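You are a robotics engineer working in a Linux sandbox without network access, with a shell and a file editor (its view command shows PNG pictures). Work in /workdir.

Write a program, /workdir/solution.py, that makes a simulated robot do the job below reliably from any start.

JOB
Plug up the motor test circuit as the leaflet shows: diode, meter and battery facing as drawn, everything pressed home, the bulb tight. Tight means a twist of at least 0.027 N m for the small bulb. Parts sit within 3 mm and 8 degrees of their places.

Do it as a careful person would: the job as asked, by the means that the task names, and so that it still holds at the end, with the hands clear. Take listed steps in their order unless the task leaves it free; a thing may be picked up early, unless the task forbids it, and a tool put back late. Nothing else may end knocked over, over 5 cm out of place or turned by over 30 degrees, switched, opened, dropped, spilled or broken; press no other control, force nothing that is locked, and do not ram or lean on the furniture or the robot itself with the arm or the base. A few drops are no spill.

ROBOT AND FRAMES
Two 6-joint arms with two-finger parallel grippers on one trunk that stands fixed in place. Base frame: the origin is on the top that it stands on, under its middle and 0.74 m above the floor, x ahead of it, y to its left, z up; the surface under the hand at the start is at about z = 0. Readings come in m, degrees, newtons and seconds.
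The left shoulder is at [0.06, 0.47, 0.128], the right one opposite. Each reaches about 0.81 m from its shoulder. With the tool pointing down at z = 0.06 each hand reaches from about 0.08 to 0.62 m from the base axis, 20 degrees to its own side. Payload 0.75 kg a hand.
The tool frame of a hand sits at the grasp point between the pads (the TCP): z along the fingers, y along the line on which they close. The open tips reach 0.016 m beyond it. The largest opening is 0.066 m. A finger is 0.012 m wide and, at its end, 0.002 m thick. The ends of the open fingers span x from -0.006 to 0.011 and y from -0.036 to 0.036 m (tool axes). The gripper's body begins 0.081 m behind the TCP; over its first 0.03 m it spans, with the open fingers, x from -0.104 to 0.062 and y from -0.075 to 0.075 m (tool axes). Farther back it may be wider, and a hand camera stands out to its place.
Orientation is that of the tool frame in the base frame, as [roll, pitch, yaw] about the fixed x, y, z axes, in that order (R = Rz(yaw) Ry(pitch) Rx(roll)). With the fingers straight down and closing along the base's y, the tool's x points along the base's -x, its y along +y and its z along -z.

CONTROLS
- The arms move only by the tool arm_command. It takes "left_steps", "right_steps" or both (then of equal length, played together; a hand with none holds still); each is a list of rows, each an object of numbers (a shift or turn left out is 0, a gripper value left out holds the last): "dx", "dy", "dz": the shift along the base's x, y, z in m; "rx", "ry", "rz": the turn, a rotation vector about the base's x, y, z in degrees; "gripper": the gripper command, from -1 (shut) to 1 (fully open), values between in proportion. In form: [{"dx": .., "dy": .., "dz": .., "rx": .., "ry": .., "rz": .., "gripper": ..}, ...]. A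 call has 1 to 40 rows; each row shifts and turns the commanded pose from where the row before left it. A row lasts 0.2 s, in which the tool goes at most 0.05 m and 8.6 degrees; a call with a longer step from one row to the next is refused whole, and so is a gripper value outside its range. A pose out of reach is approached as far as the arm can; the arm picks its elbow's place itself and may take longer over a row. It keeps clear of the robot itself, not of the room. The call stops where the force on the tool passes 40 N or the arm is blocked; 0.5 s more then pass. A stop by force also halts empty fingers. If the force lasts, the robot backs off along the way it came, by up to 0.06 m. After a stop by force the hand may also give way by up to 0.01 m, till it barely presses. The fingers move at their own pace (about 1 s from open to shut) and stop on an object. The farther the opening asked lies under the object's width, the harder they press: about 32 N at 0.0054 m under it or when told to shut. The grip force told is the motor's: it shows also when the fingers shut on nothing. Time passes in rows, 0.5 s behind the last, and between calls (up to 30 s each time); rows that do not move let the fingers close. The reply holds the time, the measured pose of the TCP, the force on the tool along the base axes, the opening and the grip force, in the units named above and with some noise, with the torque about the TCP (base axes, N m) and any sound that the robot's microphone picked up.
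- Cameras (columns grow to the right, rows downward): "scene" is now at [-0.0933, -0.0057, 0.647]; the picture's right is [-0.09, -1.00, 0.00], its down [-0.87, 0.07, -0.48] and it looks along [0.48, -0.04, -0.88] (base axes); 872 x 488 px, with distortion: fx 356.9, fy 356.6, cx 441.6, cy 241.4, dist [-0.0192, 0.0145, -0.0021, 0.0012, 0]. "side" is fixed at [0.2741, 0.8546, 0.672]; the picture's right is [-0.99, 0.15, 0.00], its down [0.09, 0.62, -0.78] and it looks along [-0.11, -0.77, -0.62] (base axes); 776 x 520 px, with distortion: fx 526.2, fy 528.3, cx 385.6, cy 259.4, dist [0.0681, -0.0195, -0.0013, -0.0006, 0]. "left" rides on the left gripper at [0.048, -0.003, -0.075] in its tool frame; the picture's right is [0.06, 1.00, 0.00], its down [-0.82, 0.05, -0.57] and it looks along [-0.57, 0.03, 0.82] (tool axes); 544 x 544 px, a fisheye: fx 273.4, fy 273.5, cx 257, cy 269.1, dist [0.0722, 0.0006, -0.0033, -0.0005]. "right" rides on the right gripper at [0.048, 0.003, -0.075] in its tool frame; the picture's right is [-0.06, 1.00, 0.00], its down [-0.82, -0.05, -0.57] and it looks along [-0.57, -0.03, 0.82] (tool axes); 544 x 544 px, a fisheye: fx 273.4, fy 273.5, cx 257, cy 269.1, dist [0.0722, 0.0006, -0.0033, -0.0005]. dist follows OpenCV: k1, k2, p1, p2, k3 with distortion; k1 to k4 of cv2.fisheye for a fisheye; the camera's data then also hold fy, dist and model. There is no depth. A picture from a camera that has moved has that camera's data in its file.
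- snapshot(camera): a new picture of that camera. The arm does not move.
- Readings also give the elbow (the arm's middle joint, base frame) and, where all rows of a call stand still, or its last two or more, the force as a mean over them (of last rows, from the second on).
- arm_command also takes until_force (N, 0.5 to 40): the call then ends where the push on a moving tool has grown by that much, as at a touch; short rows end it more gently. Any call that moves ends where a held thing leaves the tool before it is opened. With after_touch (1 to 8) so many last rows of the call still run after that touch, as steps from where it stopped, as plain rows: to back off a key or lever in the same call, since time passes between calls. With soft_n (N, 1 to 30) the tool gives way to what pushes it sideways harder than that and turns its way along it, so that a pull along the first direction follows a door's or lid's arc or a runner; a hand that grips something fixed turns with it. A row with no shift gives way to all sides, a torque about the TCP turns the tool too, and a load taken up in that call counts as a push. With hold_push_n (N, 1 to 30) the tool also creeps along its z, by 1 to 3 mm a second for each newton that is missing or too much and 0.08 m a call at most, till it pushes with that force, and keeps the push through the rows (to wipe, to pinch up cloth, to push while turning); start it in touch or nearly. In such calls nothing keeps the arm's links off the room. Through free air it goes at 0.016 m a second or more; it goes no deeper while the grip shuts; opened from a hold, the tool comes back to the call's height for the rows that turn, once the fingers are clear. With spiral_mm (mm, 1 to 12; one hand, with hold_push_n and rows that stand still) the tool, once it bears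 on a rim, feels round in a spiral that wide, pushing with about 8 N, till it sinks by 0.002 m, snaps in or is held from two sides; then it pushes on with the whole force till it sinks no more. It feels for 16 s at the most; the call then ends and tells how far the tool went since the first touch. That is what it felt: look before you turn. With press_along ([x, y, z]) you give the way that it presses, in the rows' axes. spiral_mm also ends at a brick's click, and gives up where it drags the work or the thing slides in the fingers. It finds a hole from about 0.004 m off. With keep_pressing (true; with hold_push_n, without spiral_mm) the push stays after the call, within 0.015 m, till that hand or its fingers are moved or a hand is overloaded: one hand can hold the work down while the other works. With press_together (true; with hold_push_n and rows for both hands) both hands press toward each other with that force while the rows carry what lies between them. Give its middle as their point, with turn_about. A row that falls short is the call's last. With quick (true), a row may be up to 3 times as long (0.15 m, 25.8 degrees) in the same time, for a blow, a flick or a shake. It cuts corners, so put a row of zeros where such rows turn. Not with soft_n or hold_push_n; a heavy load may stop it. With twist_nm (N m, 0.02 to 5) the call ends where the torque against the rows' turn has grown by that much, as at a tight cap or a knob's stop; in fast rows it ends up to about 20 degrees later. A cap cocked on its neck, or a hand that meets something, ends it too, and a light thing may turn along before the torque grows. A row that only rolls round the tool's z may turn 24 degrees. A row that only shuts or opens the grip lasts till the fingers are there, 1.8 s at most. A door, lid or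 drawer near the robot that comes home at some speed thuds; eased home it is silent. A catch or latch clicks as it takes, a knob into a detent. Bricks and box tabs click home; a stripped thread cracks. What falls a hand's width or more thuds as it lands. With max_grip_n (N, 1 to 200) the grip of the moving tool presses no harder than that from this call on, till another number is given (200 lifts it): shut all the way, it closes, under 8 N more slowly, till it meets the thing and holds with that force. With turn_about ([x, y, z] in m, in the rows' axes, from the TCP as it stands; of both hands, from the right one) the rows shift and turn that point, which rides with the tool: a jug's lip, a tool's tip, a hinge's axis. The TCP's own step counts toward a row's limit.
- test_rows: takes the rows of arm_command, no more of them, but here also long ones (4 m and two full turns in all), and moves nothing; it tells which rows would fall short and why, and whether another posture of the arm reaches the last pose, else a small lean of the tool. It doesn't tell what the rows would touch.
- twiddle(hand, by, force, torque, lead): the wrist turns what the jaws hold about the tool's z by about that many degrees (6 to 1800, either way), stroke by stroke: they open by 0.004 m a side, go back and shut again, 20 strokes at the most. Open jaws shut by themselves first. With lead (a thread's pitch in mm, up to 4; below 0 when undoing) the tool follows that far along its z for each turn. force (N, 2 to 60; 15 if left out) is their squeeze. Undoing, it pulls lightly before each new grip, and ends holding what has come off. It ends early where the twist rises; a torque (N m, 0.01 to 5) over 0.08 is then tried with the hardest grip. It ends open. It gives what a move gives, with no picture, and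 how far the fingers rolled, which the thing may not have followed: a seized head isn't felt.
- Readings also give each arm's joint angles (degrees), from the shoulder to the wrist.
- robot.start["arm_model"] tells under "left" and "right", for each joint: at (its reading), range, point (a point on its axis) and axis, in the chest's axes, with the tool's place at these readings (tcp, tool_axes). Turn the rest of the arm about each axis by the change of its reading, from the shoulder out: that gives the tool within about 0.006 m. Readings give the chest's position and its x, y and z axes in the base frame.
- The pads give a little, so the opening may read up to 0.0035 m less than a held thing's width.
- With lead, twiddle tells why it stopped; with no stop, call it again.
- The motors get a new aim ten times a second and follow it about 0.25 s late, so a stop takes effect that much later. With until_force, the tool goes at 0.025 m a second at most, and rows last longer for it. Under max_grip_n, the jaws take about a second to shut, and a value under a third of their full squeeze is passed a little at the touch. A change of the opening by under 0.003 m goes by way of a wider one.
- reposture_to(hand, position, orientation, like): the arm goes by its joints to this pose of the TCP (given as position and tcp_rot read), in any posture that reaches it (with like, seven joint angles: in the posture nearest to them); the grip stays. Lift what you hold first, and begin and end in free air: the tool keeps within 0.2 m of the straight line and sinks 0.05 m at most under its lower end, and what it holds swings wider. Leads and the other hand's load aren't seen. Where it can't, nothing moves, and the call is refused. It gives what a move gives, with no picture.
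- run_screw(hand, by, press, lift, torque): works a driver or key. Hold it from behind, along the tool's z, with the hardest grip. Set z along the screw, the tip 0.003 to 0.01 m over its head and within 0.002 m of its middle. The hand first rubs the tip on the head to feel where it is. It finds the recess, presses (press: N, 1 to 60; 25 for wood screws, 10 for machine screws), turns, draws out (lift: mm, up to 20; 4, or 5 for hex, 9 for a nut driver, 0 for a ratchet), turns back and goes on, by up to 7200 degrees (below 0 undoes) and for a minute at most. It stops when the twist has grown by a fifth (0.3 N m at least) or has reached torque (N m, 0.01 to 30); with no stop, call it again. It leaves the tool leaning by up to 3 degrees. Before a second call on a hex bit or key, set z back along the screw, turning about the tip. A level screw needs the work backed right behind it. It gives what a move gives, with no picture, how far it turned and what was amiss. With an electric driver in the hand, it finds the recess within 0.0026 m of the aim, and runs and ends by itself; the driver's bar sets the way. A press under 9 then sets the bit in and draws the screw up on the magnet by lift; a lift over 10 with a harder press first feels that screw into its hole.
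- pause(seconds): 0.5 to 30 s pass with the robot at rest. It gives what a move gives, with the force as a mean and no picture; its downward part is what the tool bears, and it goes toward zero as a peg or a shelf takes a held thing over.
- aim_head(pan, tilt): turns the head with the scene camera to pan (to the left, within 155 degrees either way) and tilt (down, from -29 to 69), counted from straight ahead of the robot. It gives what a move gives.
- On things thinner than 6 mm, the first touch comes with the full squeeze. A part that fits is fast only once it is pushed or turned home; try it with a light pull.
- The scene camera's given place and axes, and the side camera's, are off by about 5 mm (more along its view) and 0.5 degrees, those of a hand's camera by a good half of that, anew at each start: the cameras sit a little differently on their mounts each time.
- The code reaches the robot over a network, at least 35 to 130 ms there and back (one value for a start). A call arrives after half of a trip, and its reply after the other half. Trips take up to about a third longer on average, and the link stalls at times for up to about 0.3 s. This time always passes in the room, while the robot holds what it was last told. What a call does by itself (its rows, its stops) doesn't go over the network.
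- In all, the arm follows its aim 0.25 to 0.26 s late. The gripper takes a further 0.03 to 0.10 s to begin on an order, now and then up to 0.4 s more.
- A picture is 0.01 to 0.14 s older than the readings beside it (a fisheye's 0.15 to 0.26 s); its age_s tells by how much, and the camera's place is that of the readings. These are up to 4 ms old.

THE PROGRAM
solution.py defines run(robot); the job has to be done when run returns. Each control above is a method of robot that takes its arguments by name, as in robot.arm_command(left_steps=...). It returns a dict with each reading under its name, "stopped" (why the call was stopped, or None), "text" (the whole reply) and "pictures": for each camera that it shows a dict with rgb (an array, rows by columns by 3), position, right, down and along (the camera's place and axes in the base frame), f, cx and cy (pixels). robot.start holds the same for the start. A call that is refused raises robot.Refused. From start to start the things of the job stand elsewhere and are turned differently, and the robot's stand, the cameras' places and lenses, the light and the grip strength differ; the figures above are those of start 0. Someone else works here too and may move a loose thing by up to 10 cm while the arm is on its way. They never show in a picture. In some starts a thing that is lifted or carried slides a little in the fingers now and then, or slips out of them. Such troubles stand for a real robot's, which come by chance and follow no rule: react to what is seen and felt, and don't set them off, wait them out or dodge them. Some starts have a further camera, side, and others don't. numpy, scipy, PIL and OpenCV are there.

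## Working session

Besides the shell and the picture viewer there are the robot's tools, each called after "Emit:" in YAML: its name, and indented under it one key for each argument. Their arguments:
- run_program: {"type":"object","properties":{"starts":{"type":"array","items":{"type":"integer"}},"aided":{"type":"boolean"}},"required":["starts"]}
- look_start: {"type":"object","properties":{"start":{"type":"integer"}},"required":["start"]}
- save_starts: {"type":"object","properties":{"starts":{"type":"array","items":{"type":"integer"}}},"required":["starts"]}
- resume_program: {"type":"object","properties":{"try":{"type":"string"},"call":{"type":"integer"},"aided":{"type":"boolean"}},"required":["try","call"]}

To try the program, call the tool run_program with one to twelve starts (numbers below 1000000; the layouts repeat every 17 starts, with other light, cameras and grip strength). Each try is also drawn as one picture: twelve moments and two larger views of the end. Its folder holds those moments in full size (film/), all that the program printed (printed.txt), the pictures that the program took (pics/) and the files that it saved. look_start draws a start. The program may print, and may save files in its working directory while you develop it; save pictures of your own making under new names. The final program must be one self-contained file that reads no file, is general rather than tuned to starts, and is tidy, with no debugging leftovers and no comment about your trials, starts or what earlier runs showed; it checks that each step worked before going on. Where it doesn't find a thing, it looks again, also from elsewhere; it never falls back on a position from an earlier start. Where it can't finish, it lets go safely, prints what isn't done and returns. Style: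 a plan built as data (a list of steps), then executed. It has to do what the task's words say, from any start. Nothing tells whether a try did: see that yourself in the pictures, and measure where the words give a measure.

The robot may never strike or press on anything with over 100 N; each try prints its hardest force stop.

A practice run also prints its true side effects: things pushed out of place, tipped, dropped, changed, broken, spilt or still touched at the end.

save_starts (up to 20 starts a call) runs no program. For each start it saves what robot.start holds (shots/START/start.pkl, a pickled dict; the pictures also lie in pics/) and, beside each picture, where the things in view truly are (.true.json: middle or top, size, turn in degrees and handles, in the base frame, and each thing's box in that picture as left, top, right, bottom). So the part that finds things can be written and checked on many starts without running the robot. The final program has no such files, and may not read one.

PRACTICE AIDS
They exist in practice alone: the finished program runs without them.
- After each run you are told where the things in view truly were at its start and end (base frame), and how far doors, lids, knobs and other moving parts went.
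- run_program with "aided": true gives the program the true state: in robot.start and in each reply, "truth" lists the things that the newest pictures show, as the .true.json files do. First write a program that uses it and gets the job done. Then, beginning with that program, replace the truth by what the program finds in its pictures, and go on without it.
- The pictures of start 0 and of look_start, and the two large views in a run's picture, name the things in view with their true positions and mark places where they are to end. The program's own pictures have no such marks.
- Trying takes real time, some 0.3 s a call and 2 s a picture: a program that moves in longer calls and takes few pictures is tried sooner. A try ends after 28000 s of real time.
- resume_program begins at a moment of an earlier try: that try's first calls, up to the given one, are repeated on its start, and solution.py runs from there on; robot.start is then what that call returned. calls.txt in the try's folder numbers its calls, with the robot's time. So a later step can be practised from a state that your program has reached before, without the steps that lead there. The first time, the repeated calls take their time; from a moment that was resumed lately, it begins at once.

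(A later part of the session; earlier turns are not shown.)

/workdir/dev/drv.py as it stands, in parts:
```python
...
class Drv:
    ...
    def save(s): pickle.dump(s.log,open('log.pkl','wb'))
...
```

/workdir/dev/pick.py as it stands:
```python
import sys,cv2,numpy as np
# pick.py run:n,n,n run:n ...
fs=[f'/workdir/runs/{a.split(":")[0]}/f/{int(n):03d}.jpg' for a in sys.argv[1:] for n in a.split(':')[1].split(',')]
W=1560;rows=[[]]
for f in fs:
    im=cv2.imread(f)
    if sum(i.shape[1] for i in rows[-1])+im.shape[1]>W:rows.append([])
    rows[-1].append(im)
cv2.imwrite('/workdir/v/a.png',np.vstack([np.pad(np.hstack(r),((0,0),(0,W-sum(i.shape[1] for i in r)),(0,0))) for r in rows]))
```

```bash
cd /workdir; grep -n "" runs/029_start69/trace.txt | sed -n '/===== set_in link/,$p' | awk '/===== set_in link/{n++} n>=2' | cut -c1-250 | grep -n "" | sed -n '1,400p' | grep -v "registered" | awk 'BEGIN{f=0} /SETBACK/{f++} {a[NR]=$0; if(f==1 && !s){s=NR}} END{for(i=(s>14?s-14:1);i<=s+75;i++)print a[i]}' | cut -d: -f3-
```

```text
214 374.7   glide right 8 err [-1.  -0.   0.5] [-0.2  0.1 -0.4] dq [0.19, -0.08, -0.05, -0.25, 0.25, 0.8]
215 375.4   glide right 5 err [-0.4 -0.4 -0.6] [ 0.1 -0.1 -0.1] dq [0.03, -0.15, 0.36, 0.04, -0.43, 0.06]
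216 377.6   bear right 2 {} - went [ 0.3 -0.1 -3. ] [ 0.2  0.  -0.1] open 12.9 part z 47.7
217 381.7    ! arm_command ['the right went: [0.0001, 0.0004, -0.0058]', 'heard: snap', 'stopped in row 1 (right hand): sank; the commanded pose is now the measured one']
217 381.7   bear right 22 {'spiral_mm': 3.0} snap went [  0.    1.1 -11.9] [ 1.1 -0.1  0.3] open 12.9 part z 36.1
218 382.6   spread right 27.0 -> 26.9 moved [0. 0. 0.] [-0.  -0.6 -0.2]
219 384.4   glide right 55 err [-0.2  0.4 -2.6] [-0.3 -0.1 -0.4] dq [0.27, 0.27, 0.19, -0.37, -0.46, 0.72]
220 384.4  refit #49 link moved [0.2 0.5 1.2] [-0.1 -0.1 -0. ] score 222 share 0.95
220 384.4  TRUTH board [0.291, -0.05, 0.024] -90.0 link(0,108 z22 t0 y-90) link(0,-108 z22 t0 y-90) link(56,-109 z22 t1 y90)
220 384.4 ===== set_in link 2 2 cpu 65 wall 614
220 384.4  route link 15 888 cost 8.2 l/w32/l12/c0.7+1.7/g6.5 r/w14/l53/c0.0+0.0/g5.0 l/w32/l57/c0.2+0.0/g5.0 l/w32/l30/c0.2+0.5/g6.5
221 387.0   spread left 45.0 -> 44.9 moved [0. 0. 0.] [0.6 0.1 1.4]
222 390.6   follow left 2 q [ 67. -17. 143.  -4.  67. -17.] err [-2.2 -0.2 -1.3] [ 0.4 -0.1  0. ]
223 390.6  refit #50 link moved [ 1.6 -1.8  0. ] [0.  0.1 2.1] score -308 share 0.03
223 390.6 SETBACK it is not where it was
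224 392.8   spread left 66.0 -> 65.9 moved [-0.3  0.1 -0.2] [0.3 0.3 0.7]
225 394.6   follow left 2 q [ 72.  -9. 130.  -8.  84. -15.] err [ 2.2 -0.4  0.1] [-0.1 -0.2  0.3]
227 399.0   follow left 3 q [  32.  -14.  135.   15.   84. -153.] err [-0.5  0.1 -1.5] [-0.1 -0.1 -0.2]
228 399.0  search #51 link at [-140.9  362.    -2.1] tilt 11 score -69 share 0.23 cpu 1.0
228 399.0  search #52 link at [-141.4  360.     7.8] tilt 91 score -72 share 0.47 cpu 1.0
228 399.0  search #53 knob at [-137.9  378.4   10.8] tilt 90 score -91 share 0.18 cpu 0.4
228 399.0  search #54 knob at [-133.   365.1   22.9] tilt 90 score -42 share 0.31 cpu 0.4
228 399.0  leads link 10 (-114,448):258 (-78,274):57 (-246,90):56 (-132,226):41 (-70,170):31 (-102,232):18 cpu 1.3
229 404.1   spread left 66.0 -> 65.9 moved [-0.5  0.1 -1.2] [0.3 0.2 0.9]
230 406.1   follow left 1 q [   2.  -17.  138.   15.   85. -152.] err [-0.2  0.5  1. ] [0.  0.2 0.3]
232 410.5   follow left 3 q [ 45. -12. 133.  -6.  85. -13.] err [ 1.2 -1.   1.4] [-0.1  0.4 -0.3]
233 410.5  search #55 link at [-118.1  460.3    7. ] tilt 90 score 132 share 0.75 cpu 0.9
233 410.5  search #56 link at [-118.3  460.     7.1] tilt 90 score 135 share 0.75 cpu 0.8
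233 410.5  search #57 knob at [-109.7  460.6   11. ] tilt 90 score 6 share 0.55 cpu 0.3
233 410.5  route link 0 888 cost inf 
234 417.1    ! arm_command ["left hand out of reach, approached as far as the arm can: row 19 (row 19: the arm would meet the robot's body; short by 0.005 m and 0.0 degrees)"]
234 417.1 SETBACK the left arm was stopped: out of reach
235 418.2   spread left 66.0 -> 65.9 moved [-0.2  0.2 -0.3] [-0.   0.   0.1]
236 421.2   follow left 2 q [ 60. -19. 140. -14.  85. 154.] err [-2.   0.4 -1.4] [0.1 0.1 0.2]
238 426.2   follow left 3 q [ 29. -12. 133.  -0.  85.  -0.] err [ 1.1 -1.1  1.6] [0.2 0.3 0.2]
239 426.2  search #58 link at [-117.3  459.4    7.1] tilt 90 score 187 share 0.79 cpu 0.9
239 426.2  search #59 knob at [-124.4  458.1   10.9] tilt 90 score 38 share 0.51 cpu 0.4
239 426.2  route link 0 888 cost inf 
240 431.2    ! arm_command ["left hand out of reach, approached as far as the arm can: row 15 (row 15: the arm would meet the robot's body; short by 0.005 m and 0.0 degrees)"]
240 431.2 SETBACK the left arm was stopped: out of reach
241 432.3   spread left 66.0 -> 65.9 moved [-0.2  0.1 -0.5] [ 0.  -0.   0.1]
242 435.3   follow left 2 q [  -0.  -18.  139.   14.   85. -154.] err [-0.1 -1.2 -0.1] [ 0.2  0.1 -0.2]
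244 440.3   follow left 3 q [ 29. -13. 134.  -0.  85.  -1.] err [-0.5  1.8  1.4] [-0.  -0.1 -0. ]
245 440.3  search #60 link at [-117.4  459.     7.2] tilt 90 score 131 share 0.78 cpu 0.9
245 440.3  search #61 knob at [-109.1  459.6   11. ] tilt 90 score 16 share 0.59 cpu 0.4
245 440.3  route link 0 888 cost inf 
246 443.3   spread left 49.0 -> 48.8 moved [-0.2 -0.1 -0.5] [ 0.  -0.   0.1]
247 445.0   follow left 2 q [ 35.  -7. 134.  -2.  68.  -4.] err [-0.8  0.3 -2.3] [ 0.2 -0.1  0. ]
248 445.0  refit #62 bulb holder moved [ 0.8 -1.3 -0.9] [-1.3 -2.7  0.1] score 322 share 0.93
248 445.0  refit #63 bulb holder moved [ 0.6 -1.1 -0.6] [-0.8 -0.9  0.1] score 287 share 0.85
249 447.0   glide left 31 err [ 0.9 -0.9  1. ] [ 0.   0.6 -0.2] dq [-0.16, 0.41, -0.63, 0.27, 0.71, -0.53]
250 448.2   glide left 9 err [-0.5 -0.1 -0.6] [-0.1  0.  -0.2] dq [0.08, 0.03, 0.13, 0.04, -0.19, -0.17]
251 448.9   glide left 3 err [ 0.3  0.6 -0.7] [ 0.  -0.5  0.2] dq [0.05, -0.13, 0.28, -0.29, -0.5, 0.46]
252 450.1   shut left 200.0 -> 34.7 moved [-0.6 -0.4 -0.6] [0. 0. 0.]
253 452.1   glide left 45 err [2.1 0.1 0. ] [-0.2  0.2 -0. ] dq [-0.53, 0.31, -0.33, 0.17, 0.03, -0.69]
254 452.1  inhand #64 bulb holder True  moved(tool) [ 0.3  0.1 -1. ] [0.2 0.1 0.5] score 289 share 0.91 alt [ 0.4  0.1 -1.1] [0.3 0.1 0.5] +15 sure 0
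255 456.4   follow right 1 q [ -9. -27. 106.   3.  97. -10.] err [ 0.6 -0.5 -1. ] [-0.   0.2  0.2]
256 459.6   follow left 2 q [74. 32. 65.  7. 93. 35.] err [-2.2  0.8  4.4] [-0.1 -0.4  0.4]
257 461.5   glide left 68 err [-0.4 -2.1 -2.1] [-0.   0.4 -0.3] dq [-0.03, 0.63, -0.65, 0.34, 0.16, -0.45]
258 464.4   bear left 2 {} - went [-0.1  0.2 -9.7] [ 0.  -0.  -0.1] open 34.7 part z 27.7
259 465.8   spread left 46.7 -> 46.8 moved [ 0.3  0.1 -0.3] [-0.  -0.1  0.3]
260 467.6   glide left 55 err [-1.1 -0.1 -4.3] [ 0.2 -0.  -0.3] dq [0.18, 0.3, 0.32, -0.12, -0.42, -0.12]
260 467.6 SETBACK there was no good way to its place from where it lay
261 469.0   spread left 66.0 -> 65.9 moved [0.3 0.1 1.1] [-0.2  0.   0.3]
262 471.4   follow left 2 q [64. 35. 67. 23. 90. 62.] err [-0.5 -0.8  1.4] [-0.2 -0.1  0.3]
264 475.0   follow left 3 q [81. 12. 99. -8. 52. 25.] err [1.7 0.3 3.3] [ 0.1 -0.1  0.1]
265 475.0  search #65 bulb holder at [-131.4   61.2   19.6] tilt 92 score 342 share 0.87 cpu 1.0
265 475.0  route link 0 888 cost inf 
266 482.3    ! arm_command ["left hand out of reach, approached as far as the arm can: row 27 (row 27: the arm would meet the robot's body; short by 0.006 m and 0.0 degrees)"]
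266 482.3 SETBACK the left arm was stopped: out of reach
267 483.4   spread left 66.0 -> 65.9 moved [-1.  -0.3 -0.6] [0. 0. 0.]
268 486.8   follow left 4 q [ 59. -18. 139. -14.  85. 153.] err [ 1.1  1.3 -1. ] [ 0.1  0.3 -0.1]
270 491.8   follow left 3 q [ 29. -12. 134.  -0.  85.  -1.] err [-1.1  1.1 -0.7] [0.  0.2 0. ]
271 491.8  search #66 link at [-117.6  459.7    7.1] tilt 90 score 207 share 0.81 cpu 0.9
271 491.8  search #67 knob at [-109.7  459.9   10.9] tilt 90 score 54 share 0.63 cpu 0.4
271 491.8  route link 0 888 cost inf 
272 496.5   follow left 2 q [ 14.  -3. 136.   9.  88. -79.] err [ 0.1 -0.8  5.9] [ 0.4 -0.2  0.4]
273 497.9    ! arm_command ["stopped in row 1 (left hand): the force on the tool passed its limit at 56 N (the readings are from after the stop) (hand on the robot's body); the commanded pose is now the measured one"]
274 499.0   spread left 0.0 -> 0.0 moved [-12.3  -4.1   8. ] [ 0.   0.1 -0. ]
275 499.8    ! arm_command ["left hand out of reach, approached as far as the arm can: row 1 (row 1: the arm would meet the robot's body; short by 0.004 m and 0.0 degrees)"]
275 499.8 SETBACK the left arm was stopped: out of reach
276 501.2   spread left 6.0 -> 5.9 moved [ 0.1 -3.5  0.1] [0. 0. 0.]
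277 501.9    ! arm_command ["left hand out of reach, approached as far as the arm can: row 1 (row 1: the arm would meet the robot's body; short by 0.006 m and 1.0 degrees)"]
277 501.9 SETBACK the left arm was stopped: out of reach
278 504.1   spread left 66.0 -> 65.9 moved [ 0.5 -0.6 -0.3] [0.  0.  0.1]
279 507.3   follow left 2 q [ 29. -11. 133.  -1.  86.  -1.] err [0.7 3.7 0.1] [ 1.1  1.2 -0.1]
281 512.3   follow left 3 q [ 60. -19. 139. -14.  85. 154.] err [0.  0.3 2.4] [ 0.2 -0.4 -0.2]
282 512.3  search #68 link at [-117.5  459.2    7.1] tilt 90 score 194 share 0.80 cpu 0.9
282 512.3  search #69 knob at [-109.5  459.6   10.9] tilt 90 score 53 share 0.63 cpu 0.5
282 512.3  route link 0 888 cost inf 
```

```bash
cd /workdir; sed -n '/===== set_in bulb 1/,$p' runs/029_start68/trace.txt | grep -v "registered\|follow" | cut -c1-220 | head -90
```

```text
431 737.8 ===== set_in bulb 1 1 cpu 84 wall 1127
431 737.8  route bulb 813 6664 cost 0.7 l/w15/l0/c0.7+0.0/g6.5 l/w15/l0/c0.7+0.0/g6.5
432 743.2   spread left 28.2 -> 28.1 moved [-0.4 -0.1  2.2] [-0.1 -0.   0.1]
434 747.9  refit #113 bulb moved [-0.2 -0.3  0.3] [ 0.2 -0.   0.1] score 94 share 1.00
434 747.9  refit #114 bulb moved [-0.2 -0.2  0.6] [0.2 0.  0.3] score 91 share 0.96
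435 749.9   glide left 34 err [ 0.8 -0.8  0.3] [ 0.1  0.4 -0. ] dq [-0.19, 0.33, -0.64, 0.33, 0.5, -0.29]
436 751.1   glide left 8 err [ 0.4  0.6 -1.5] [ 0.3 -0.2 -0. ] dq [0.04, 0.15, 0.04, -0.27, 0.01, 0.08]
437 751.9   glide left 3 err [-0.   0.1  1. ] [ 0.2 -0.2 -0. ] dq [0.09, -0.01, -0.18, -0.23, 0.3, 0.12]
438 753.4   shut left 18.0 -> 13.7 moved [-0.4 -1.  -0.9] [0. 0. 0.]
439 755.4   glide left 45 err [-0.2  1.4 -2.8] [ 0.2  0.  -0. ] dq [-0.01, -0.03, 0.6, -0.04, -0.38, -0.01]
440 755.4  inhand #115 bulb True  moved(tool) [-0.1 -0.   0.2] [ 0.1  0.  -0. ] score 74 share 1.00 alt [-0.2 -0.   0.4] [ 0.1  0.4 -0. ] -0 sure 0
442 759.2  inhand #116 bulb True  moved(tool) [ 0.2  0.1 -0.6] [-0.  0. -0.] score 67 share 0.90 alt [ 0.4  0.1 -0.9] [ 0.  -0.1 -0. ] -5 sure 0
443 760.9   glide left 11 err [ 0.7  1.3 -0.9] [ 0.3  0.2 -0. ] dq [-0.14, 0.12, -0.03, -0.01, 0.23, -0.17]
444 762.1   glide left 7 err [-0.2  0.   0.9] [ 0.2 -0.1 -0. ] dq [0.08, 0.03, -0.24, -0.15, 0.34, 0.08]
445 762.9   glide left 5 err [0.2 0.2 0.9] [ 0.1 -0.1 -0. ] dq [0.01, -0.03, -0.14, -0.09, 0.2, 0.01]
446 765.0   bear left 2 {} - went [-0.1 -0.2 -7.3] [-0.1  0.1  0. ] open 13.7 part z 67.0
447 768.0   bear left 5 {} - went [ 0.1 -0.1 -0.2] [-0.1  0.  -0. ] open 13.7 part z 66.8
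449 769.8  inhand #117 bulb True  moved(tool) [-0.2  0.1 -0. ] [-0.1 -0.1  0. ] score 76 share 0.97 alt [-0.1  0.1 -0.1] [-0.2 -0.4 -0. ] +1 sure 0
450 771.0   spread left 28.2 -> 28.7 moved [ 0.1  0.6 -2.5] [0. 0. 0.]
451 772.8   glide left 55 err [ 0.1  0.6 -3.6] [ 0.3  0.  -0. ] dq [0.01, 0.16, 0.42, -0.14, -0.32, -0.02]
452 772.8  refit #118 bulb moved [ 0.3 -0.2  1.4] [ 0.6  0.3 -0.2] score 76 share 0.84
452 772.8  TRUTH board [0.341, 0.0, 0.024] -90.0 link(-56,-35 z22 t0 y90) meter(56,108 z22 t0 y-90) holder(0,36 z22 t0 y90) link(0,109 z22 t0 y-90) diode(56,-36 z22 t0 y-90) link(56,-108 z22 t1 y90) resistor(0,-36 z22 t0
452 772.8 ===== screw_tight bulb 1 1 cpu 89 wall 1185
454 782.2   spread left 28.2 -> 28.7 moved [0.  0.  0.1] [0. 0. 0.]
455 782.2  refit #119 bulb moved [ 0.  -0.   0.5] [-0.4  0.3 -0.2] score 87 share 0.91
456 784.0   glide left 26 err [ 0.9 -0.2 -5.4] [0.2 0.3 0. ] dq [-0.12, 0.61, -0.0, 0.13, -0.27, -0.13]
457 784.7   glide left 7 err [0.8 0.  2.9] [0.2 0.1 0. ] dq [-0.06, 0.12, -0.77, -0.04, 0.84, -0.02]
458 785.9   glide left 10 err [-0.   0.2 -2.9] [ 0.  -0.2 -0. ] dq [0.07, 0.05, 0.49, -0.18, -0.6, 0.1]
459 786.7   glide left 0 err [ 0.   0.6 -1.1] [ 0.1  0.4 -0. ] dq [-0.13, 0.15, -0.04, 0.26, 0.17, -0.23]
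460 788.3   shut left 18.0 -> 13.7 moved [ 0.2 -0.2  0.4] [0. 0. 0.]
461 795.9   bear left 1.5 {'twist_nm': 0.06} - went [-0.8 -0.5 -2. ] [-0.5 -0.2 40. ] open 13.9 tool [ 0.2 35.9 77.5]
461 795.9   wind 320 False Tz 0.0
462 796.8   spread left 28.2 -> 28.8 moved [ 0.1 -0.   0. ] [0. 0. 0.]
463 798.4   glide left 40 err [ 1.6 -1.6  3.4] [-0.6 -0.4 -0. ] dq [-0.04, -0.15, -0.39, -0.05, -0.18, -0.06]
466 809.0   spread left 28.2 -> 28.8 moved [ 0.1 -0.   0.1] [0. 0. 0.]
467 809.0  refit #120 bulb moved [ 0.  -0.6 -0.5] [ 0.2 -0.3 -0. ] score 67 share 0.83
468 810.9   glide left 33 err [  1.1   0.3 -10.9] [1.  0.5 0.3] dq [-0.08, 1.35, -0.22, -0.09, -0.04, 0.2]
469 811.7   glide left 2 err [-0.7  0.1 -5.4] [ 0.7  0.5 -0. ] dq [0.02, 0.78, -0.31, 0.1, 0.36, -0.01]
470 812.5   glide left 2 err [-0.4 -0.7  2.1] [-0.3 -0.1 -0.2] dq [0.06, -0.28, 0.07, 0.07, -0.14, -0.12]
471 813.2   glide left 5 err [1.2 0.5 1.8] [-0.2 -0.5 -0. ] dq [-0.02, -0.4, 0.35, -0.33, -0.41, 0.02]
472 815.0   shut left 18.0 -> 13.9 moved [-1.1  0.2 -0. ] [0. 0. 0.]
473 823.4   bear left 1.5 {'twist_nm': 0.06} - went [-0.6 -0.6 -2.2] [-1.1  0.3 40. ] open 13.9 tool [ 0.3 36.  80.1]
473 823.4   wind 320 False Tz 0.01
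474 824.4   spread left 28.2 -> 28.8 moved [ 1.2 -0.5 -0.2] [0. 0. 0.]
475 826.0   glide left 40 err [ 1.6 -1.4 -0.6] [-0.5 -0.3 -0.1] dq [-0.07, -0.03, 0.18, -0.0, -0.79, -0.19]
478 836.5   spread left 28.2 -> 28.8 moved [ 0.  -0.1  0. ] [0. 0. 0.]
479 836.5  refit #121 bulb moved [ 0.  -0.5 -2.5] [ 0.3  0.5 -0.3] score 79 share 0.81
480 838.3   glide left 21 err [ 0.8 -0.5  0. ] [-0.1  0.  -0.2] dq [-0.07, 0.16, -0.28, 0.06, 0.08, -0.24]
481 839.7   glide left 12 err [-0.2  0.4  0.4] [ 0.1 -0.2  0.1] dq [0.08, -0.11, 0.12, -0.2, -0.0, 0.2]
482 840.9   glide left 7 err [-0.4  0.5 -0.9] [-0.  -0.1  0.1] dq [0.04, -0.14, 0.43, -0.08, -0.35, 0.16]
483 841.6   glide left 2 err [-0.  -1.1  0.3] [-0.2  0.4  0.2] dq [-0.11, 0.17, -0.37, 0.45, 0.19, -0.02]
484 843.2   shut left 18.0 -> 13.9 moved [ 0.4 -0.5  0.2] [0. 0. 0.]
485 849.8    ! arm_command ['stopped in row 30 (left hand): the torque grew by the amount asked; the commanded pose is now the measured one']
485 849.8   bear left 1.5 {'twist_nm': 0.06} - went [ 0.9  1.6 -1.8] [-0.6  1.  78.4] open 13.9 tool [ 2.2 36.2 79.1]
485 849.8   wind 282 True Tz -0.12
486 851.0   spread left 28.2 -> 28.8 moved [-0.2 -0.3 -0.1] [0. 0. 0.]
487 852.5   glide left 40 err [-1.4  0.9  3.4] [-0.2 -0.1 -0.1] dq [0.07, -0.61, 0.38, 0.03, 0.01, -0.06]
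489 861.5   spread left 28.2 -> 28.8 moved [ 0.   0.  -0.1] [0. 0. 0.]
490 861.5  refit #122 bulb moved [-0.1 -0.3 -1.9] [-0.1 -0.1  0.2] score 77 share 0.87
491 863.1   glide left 20 err [-1.1 -0.1  0.9] [-0.1 -0.2  0.1] dq [0.16, -0.25, 0.26, -0.1, -0.15, 0.24]
492 864.4   glide left 13 err [-0.4 -0.  -1.6] [-0.   0.1  0.1] dq [0.02, 0.04, 0.26, 0.06, -0.28, 0.1]
493 865.2   glide left 5 err [1.3 0.8 1.1] [ 0.2 -0.1 -0.2] dq [-0.1, 0.06, -0.31, -0.17, 0.39, -0.25]
494 866.0   glide left 4 err [-0.4 -1.3  0.2] [ 0.  -0.   0.1] dq [0.13, 0.18, -0.36, -0.05, 0.16, 0.26]
495 867.4   shut left 18.0 -> 14.0 moved [-0.   0.8 -1.5] [0. 0. 0.]
496 873.5    ! arm_command ['stopped in row 16 (left hand): the held thing left the tool; the commanded pose is now the measured one']
496 873.5   bear left 1.5 {'twist_nm': 0.06} - went [-6.6  2.3  0.5] [  -0.2    1.4 -146.5] open 0.0 tool [-6.1 37.6 79.4]
496 873.5   wind 146 False Tz -0.03
497 874.7   spread left 28.2 -> 28.0 moved [ 0.6  0.6 -0.4] [0. 0. 0.]
498 876.3   glide left 40 err [-0.1  0.8  3.2] [-0.1 -0.3  0.1] dq [0.02, -0.45, 0.16, -0.17, 0.04, 0.13]
500 881.9   spread left 28.2 -> 28.0 moved [ 0.1 -0.1  0. ] [0. 0. 0.]
501 881.9  refit #123 bulb moved [-0.1 -2.2 -7.7] [-0.9  0.3 -0.2] score 46 share 0.66
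502 883.6   spread left 66.0 -> 65.9 moved [ 0.2 -0.1  0. ] [0. 0. 0.]
506 888.7  refit #124 bulb moved [ 1.  -0.6  0.4] [-1.  -2.7  0.2] score -27 share 0.21
506 888.7 SETBACK it does not sit in its place
507 892.0   spread left 66.0 -> 65.9 moved [ 0.1 -0.5  0.3] [0. 0. 0.]
511 896.6  search #125 bulb at [ 1.7 29.8 74.9] tilt 6 score 55 share 0.74 cpu 0.5
511 896.6  route bulb 668 6664 cost 0.7 l/w15/l6/c0.7+0.0/g6.5 l/w15/l0/c0.7+0.0/g6.5
512 899.9   spread left 28.2 -> 28.3 moved [ 0.1 -0.4  0.7] [-0.  -0.1  0. ]
514 906.3  refit #126 bulb moved [ 0.9 -0.   0.1] [0.3 0.4 0.3] score 88 share 0.88
514 906.3  refit #127 bulb moved [ 0.7  0.  -0.2] [0.3 0.2 0.6] score 73 share 0.78
515 908.3   glide left 33 err [-0.5 -0.5 -1.7] [-0.1  0.1  0.1] dq [0.02, 0.1, 0.15, 0.13, -0.24, 0.16]
516 909.1   glide left 6 err [-0.5 -0.9  0.8] [ 0.   0.1 -0.2] dq [0.08, 0.17, -0.46, 0.07, 0.37, -0.2]
517 909.9   glide left 5 err [-0.1  0.4 -1.2] [ 0.1  0.1 -0. ] dq [-0.01, 0.1, 0.07, 0.02, 0.01, -0.04]
518 911.5   shut left 18.0 -> 13.9 moved [-0.2  1.  -1.4] [0. 0. 0.]
519 913.5    ! arm_command ['heard: pop']
519 913.5   glide left 45 err [-0.  -0.6  0.7] [-0.1 -0.2 -0. ] dq [0.07, -0.04, -0.08, -0.08, -0.07, 0.03]
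520 913.5  inhand #128 bulb True  moved(tool) [-0.5 -0.2 -0.3] [-0.4  0.1  0. ] score 73 share 0.89 alt [-0.6 -0.2 -0. ] [-0.6  0.7  0. ] -0 sure 0
522 921.7  inhand #129 bulb True  moved(tool) [-0.2 -0.3 -1.1] [-0. -0. -0.] score 73 share 0.93 alt [ 0.1 -0.3 -1.6] [-0.1 -0.5  0. ] -2 sure 0
522 921.7  route bulb 1 6675 cost 3.3 l/w15/l0/c0.0+0.0/g5.0 l/w15/l0/c0.0+3.3/g6.5
523 923.2   glide left 8 err [0.9 0.8 1.8] [ 0.1 -0.3  0.2] dq [-0.02, -0.15, -0.09, -0.31, 0.2, 0.19]
```

```bash
cd /workdir; for f in runs/02[3589]_start*/trace.txt; do echo -n "$(echo $f | cut -d/ -f2): "; grep "  wind" $f | awk '{printf "%s%s(%s) ", $4, ($5=="True"?"*":""), $7}'; grep -A0 "twist_nm" $f | tail -1 | sed 's/.*went/went/' | cut -c1-70; echo; done | grep -v '^$' | grep "("
```

```text
023_start19: 320(0.04) 319(0.08) 286*(-0.14) 26*(-0.09) went [-0.3 -1.1 -0.4] [ -0.   -0.3 -26.4] open 13.9 tool [ 0.2 34.9 78
023_start20: 320(0.01) 320(0.06) 253*(-0.08) 13*(-0.04) went [0.  0.1 0. ] [  0.1   0.  -12.7] open 13.9 tool [-0.2 37.  79.7]
023_start22: 320(0.08) 320(0.01) 285*(-0.05) 18*(-0.08) went [-0.  -0.4 -0.1] [ -0.   -0.1 -17.9] open 13.9 tool [ 1.  36.1 78
023_start23: 320(0.03) 319(0.03) 288*(-0.14) 28*(-0.07) went [-1.6 -2.1 -0.1] [ -0.3  -0.2 -28.1] open 14.1 tool [ 0.3 32.6 83
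023_start24: 320(0.04) 320(0.07) 260*(-0.05) 11*(-0.04) went [ 0.7 -0.9 -0. ] [ -0.3  -0.  -11.2] open 14.0 tool [ 1.  35.7 79
023_start26: 320(0.01) 320(-0.03) 284*(-0.07) 7*(-0.08) went [-0.   0.2  0.1] [-0.   0.2 -6.7] open 13.8 tool [ 0.3 36.4 79.1]
023_start27: 319(0.06) 320(0.05) 278*(-0.07) 5*(-0.09) went [ 0.4 -0.7  0.1] [-0.1 -0.1 -4.8] open 13.6 tool [ 0.6 35.2 80.2]
023_start28: 320(0.06) 319(0.05) 270*(-0.05) 17*(-0.11) went [ 0.3 -0.4 -0. ] [ -0.1   0.  -16.9] open 13.6 tool [ 1.2 38.1 78
023_start30: 320(0.07) 319(0.05) 319(0.14) 10*(-0.04) 13*(-0.06) went [ 0.2 -0.3 -0.1] [ -0.1  -0.  -13.3] open 13.8 tool [ 0.  35.4 78
023_start31: 320(0.05) 320(0.05) 262*(-0.12) 6*(-0.03) went [ 0.  -0.5 -0. ] [-0.1 -0.1 -5.8] open 14.0 tool [ 0.8 35.9 80.1]
023_start32: 320(0.05) 320(0.04) 261*(-0.08) 5*(-0.05) went [0.1 0.1 0.4] [ 0.1 -0.1 -5.2] open 13.7 tool [ 0.2 35.2 80.6]
023_start33: 320(-0.03) 320(0.07) 281*(-0.08) 46*(-0.08) went [-0.8 -2.  -0.5] [ -0.1  -0.6 -46.6] open 13.9 tool [-0.1 35.1 79
025_start34: 320(0.05) 320(0.03) 263*(-0.08) 8*(-0.05) went [ 0.1 -0.4 -0. ] [-0.2 -0.  -7.7] open 13.8 tool [ 0.6 35.9 78.7]
025_start35: 320(0.04) 319(0.02) 275*(-0.09) 5*(-0.12) went [-0.1 -0.1 -0. ] [ 0.   0.  -5.3] open 13.9 tool [ 0.8 34.4 82.2]
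025_start36: 320(0.08) 319(0.1) 292*(-0.04) 21*(-0.11) went [-0.2 -0.4 -0.1] [ -0.2   0.  -20.8] open 14.1 tool [ 1.1 35.3 77
025_start37: 320(0.06) 320(0.03) 271*(-0.09) 7*(-0.06) went [ 0.  -0.   0.1] [ 0.1  0.  -7.5] open 13.8 tool [ 0.5 35.9 78.4]
025_start38: 320(0.06) 320(0.01) 264*(-0.06) 19*(-0.09) went [-0.1 -0.1  0. ] [ -0.1   0.  -18.5] open 14.0 tool [ 0.8 34.9 80
025_start41: 320(0.08) 320(0.0) 290*(-0.05) 7*(-0.05) went [ 0.1 -0.2  0. ] [-0.  -0.1 -6.7] open 13.9 tool [ 0.7 36.7 78.9]
025_start43: 319(0.05) 320(0.01) 245*(-0.05) 12*(-0.06) went [ 0.4 -0.2 -0.1] [  0.   -0.2 -12.4] open 13.9 tool [ 0.9 37.7 79
025_start44: 320(0.0) 320(0.07) 301*(-0.08) 14*(-0.07) went [ 0.1 -0.4  0.3] [ -0.2  -0.1 -14.3] open 13.6 tool [ 0.9 35.4 78
025_start47: 320(0.07) 320(0.04) 260*(-0.08) 6*(-0.02) went [ 0.3 -1.  -0. ] [-0.2 -0.1 -5.8] open 13.8 tool [ 0.7 35.5 80.5]
025_start49: 320(0.06) 319(0.08) 311*(-0.03) 35*(-0.04) went [-0.3 -2.1 -0.2] [ -0.7  -0.1 -34.9] open 14.1 tool [ 0.1 34.7 79
025_start50: 319(0.05) 319(0.1) 308*(-0.07) 9*(-0.13) went [ 0.5 -0.6 -0.2] [-0.3 -0.2 -9.2] open 14.1 tool [ 0.7 35.2 79.3]
028_start55: 320(0.07) 320(0.06) 283*(-0.11) 10*(-0.07) went [-0.2 -0.4  0. ] [-0.3  0.1 -9.5] open 13.9 tool [ 0.7 34.7 76.7]
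028_start56: 320(0.06) 320(0.06) 286*(-0.09) 15*(-0.09) went [-0.3 -1.3 -0. ] [ -0.3  -0.  -15.4] open 13.8 tool [ 0.6 34.6 79
028_start57: 320(0.03) 320(0.01) 273*(-0.07) 90*(-0.07) 42*(-0.1) 10*(-0.04) went [0.1 0.  0. ] [ 0.1  0.  -9.7] open 14.0 tool [ 0.7 36.5 79.6]
028_start58: 320(-0.03) 320(0.01) 258*(-0.02) 8*(-0.04) went [0.4 0.1 0.1] [ 0.1 -0.  -8.2] open 13.8 tool [ 0.5 37.3 79.1]
028_start59: 320(0.04) 320(0.04) 264*(-0.11) 9*(-0.12) went [ 0.  -0.2  0. ] [-0.   0.1 -9.4] open 13.6 tool [ 1.  34.5 80.4]
028_start60: 320(0.03) 320(0.03) 318*(-0.11) 5*(-0.06) went [ 0.  -0.1  0.1] [ 0.  -0.  -4.9] open 13.8 tool [ 1.2 35.5 78.5]
028_start61: 320(0.04) 320(0.01) 307*(-0.08) 8*(-0.09) went [-0.1 -0.3 -0. ] [-0.  -0.1 -8.2] open 13.9 tool [ 0.7 33.7 79.2]
028_start62: 320(0.01) 320(0.05) 314*(-0.1) 31*(-0.1) went [-0.6 -1.6 -0.1] [ -0.4  -0.1 -30.8] open 14.0 tool [ 0.4 33.  79
028_start63: 320(0.01) 320(0.08) 298*(-0.01) 319(0.14) 9*(-0.04) 27*(-0.05) went [-0.1 -1.2 -0.3] [ -0.3  -0.1 -27.3] open 13.7 tool [ 0.5 33.9 80
028_start64: 320(0.0) 320(0.02) 259*(-0.08) 41*(-0.09) went [-1.4 -3.3 -0.4] [ -0.8   0.1 -41.5] open 13.8 tool [-0.4 32.3 78
028_start66: 320(-0.01) 320(0.09) 285*(-0.1) 13*(-0.08) went [-0.2 -0.1  0.1] [  0.    0.  -13.3] open 13.8 tool [ 1.2 34.5 80
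028_start67: 320(0.11) 320(0.06) 265*(-0.1) 35*(-0.13) went [-0.3 -2.  -0.8] [ -0.5  -0.2 -34.7] open 13.8 tool [ 0.6 33.8 79
029_start65: 320(0.06) 320(0.07) 266*(-0.09) 83(-0.02) 83(-0.03) 73*(-0.09) 29*(-0.08) 13*(-0.11) went [ 0.  -0.4 -0.4] [ -0.1  -0.  -13.4] open 13.9 tool [ 1.  37.3 75
029_start68: 320(0.0) 320(0.01) 282*(-0.12) 146(-0.03) went [-6.6  2.3  0.5] [  -0.2    1.4 -146.5] open 0.0 tool [-6.1 37.6 
029_start70: 320(0.05) 319(0.11) 293*(-0.07) 34*(-0.08) went [-1.7 -1.8 -0.8] [ -0.5   0.1 -34.2] open 13.9 tool [-0.3 33.3 79
029_start71: 320(0.03) 320(0.0) 254*(-0.11) 10*(-0.03) went [ 0.5 -0.3  0.1] [-0.1 -0.2 -9.7] open 13.9 tool [ 1.  34.5 80.5]
029_start72: 320(0.04) 320(0.02) 261*(-0.05) 7*(-0.07) went [ 0.3 -0.6 -0.3] [-0.2 -0.2 -7.5] open 14.0 tool [ 0.6 34.9 77.2]
029_start73: 320(0.01) 320(0.0) 308*(-0.08) 126*(-0.09) 32*(-0.05) went [-1.4 -1.9 -0. ] [ -0.4  -0.1 -32.4] open 14.1 tool [-0.1 32.8 78
029_start74: 320(0.02) 320(0.02) 278*(-0.11) 7*(-0.06) went [-0.1 -0.2 -0.1] [ 0.1 -0.1 -7. ] open 13.8 tool [ 0.8 36.6 79.2]
029_start75: 320(0.02) 320(0.04) 258*(-0.01) 6*(-0.05) went [-0.  -0.   0.1] [ 0.  -0.  -6.2] open 13.8 tool [ 0.7 35.8 82.2]
029_start76: 320(0.03) 320(0.07) 298*(-0.08) 6*(-0.08) went [ 0.7 -0.4  0. ] [-0.1 -0.1 -6.2] open 13.8 tool [ 0.2 36.4 78.8]
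029_start77: 320(0.02) 320(0.06) 260*(-0.08) 44*(-0.05) went [-0.3 -1.4 -1. ] [ -0.2  -0.  -44.2] open 13.9 tool [ 0.1 35.5 80
029_start78: 320(0.02) 320(-0.01) 260*(-0.06) 110*(-0.09) 22*(-0.06) 5*(-0.07) went [ 0.4 -0.3 -0. ] [-0.1 -0.1 -5.4] open 13.9 tool [ 1.  36.4 81.8]
```

```bash
cd /workdir/dev; python3 pick.py 029_start68:119,121,122,123,124,125,127,128,129 029_start69:58,62
```

```text
(no output)
```

View /workdir/v/a.png

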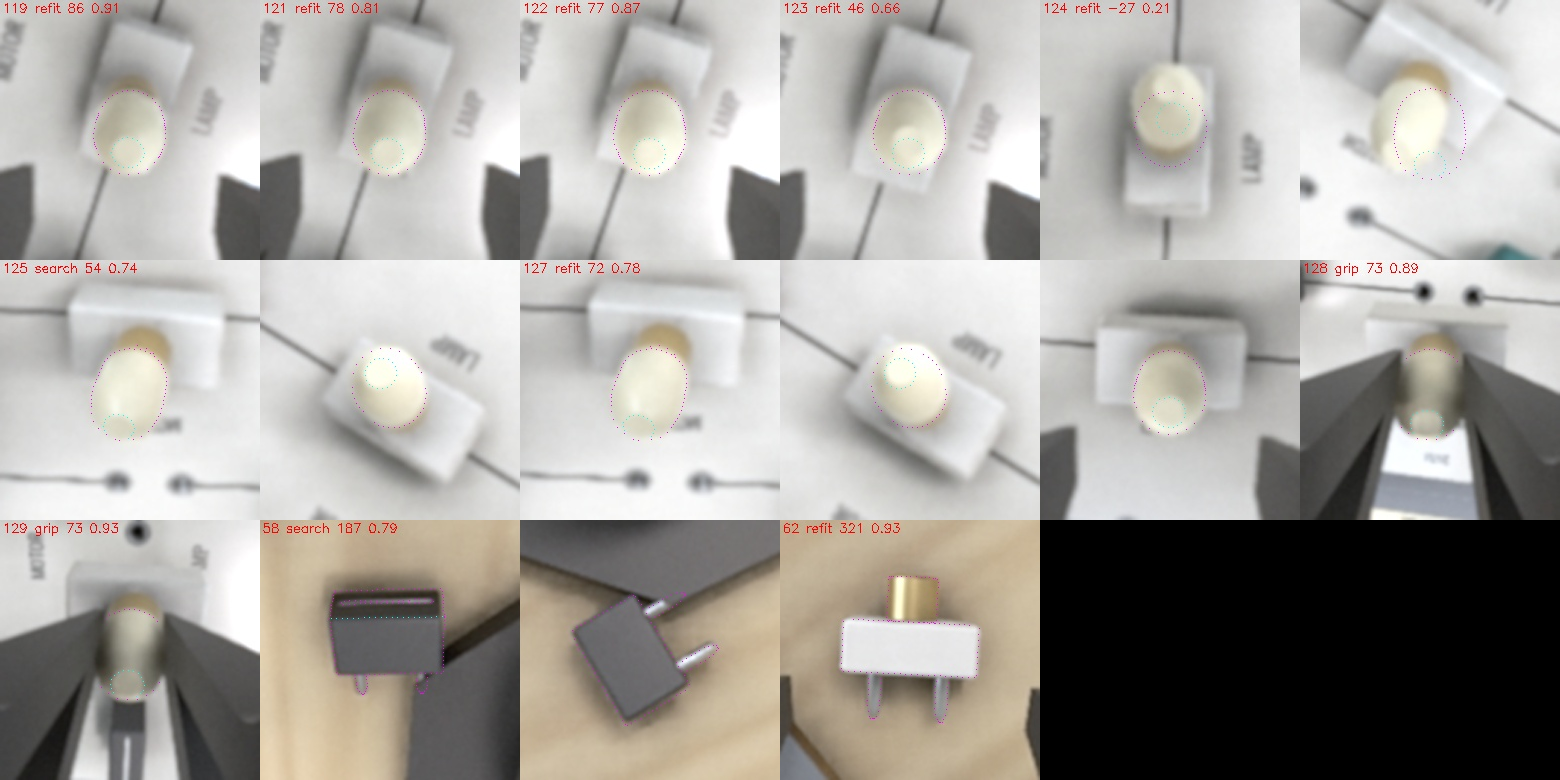

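```bash
cd /workdir; ls runs/029_start69/film; grep -h "robot's body" runs/*/trace.txt | cut -c1-150 | sed 's/.*out of reach, approached as far as the arm can//' | wc -l; grep -c "robot's body" runs/*/trace.txt | grep -v ":0"; python3 - <<'E'
from PIL import Image
import glob
f=sorted(glob.glob('/workdir/runs/029_start69/film/*'))
ims=[Image.open(x).convert('RGB') for x in f[-4:]]
print([i.size for i in ims])
w,h=ims[0].size
o=Image.new('RGB',(1560,1170))
for k,i in enumerate(ims):o.paste(i.resize((780,585)),(k%2*780,k//2*585))
o.save('/workdir/v/a.png')
E
```

```text
00_0s.png
01_21s.png
02_52s.png
03_76s.png
04_97s.png
05_129s.png
06_180s.png
07_228s.png
08_284s.png
09_355s.png
10_464s.png
11_573s.png
23
runs/010_start0/trace.txt:1
runs/020_start3/trace.txt:9
runs/025_start35/trace.txt:1
runs/029_start69/trace.txt:12
[(640, 400), (640, 400), (640, 400), (640, 400)]
```

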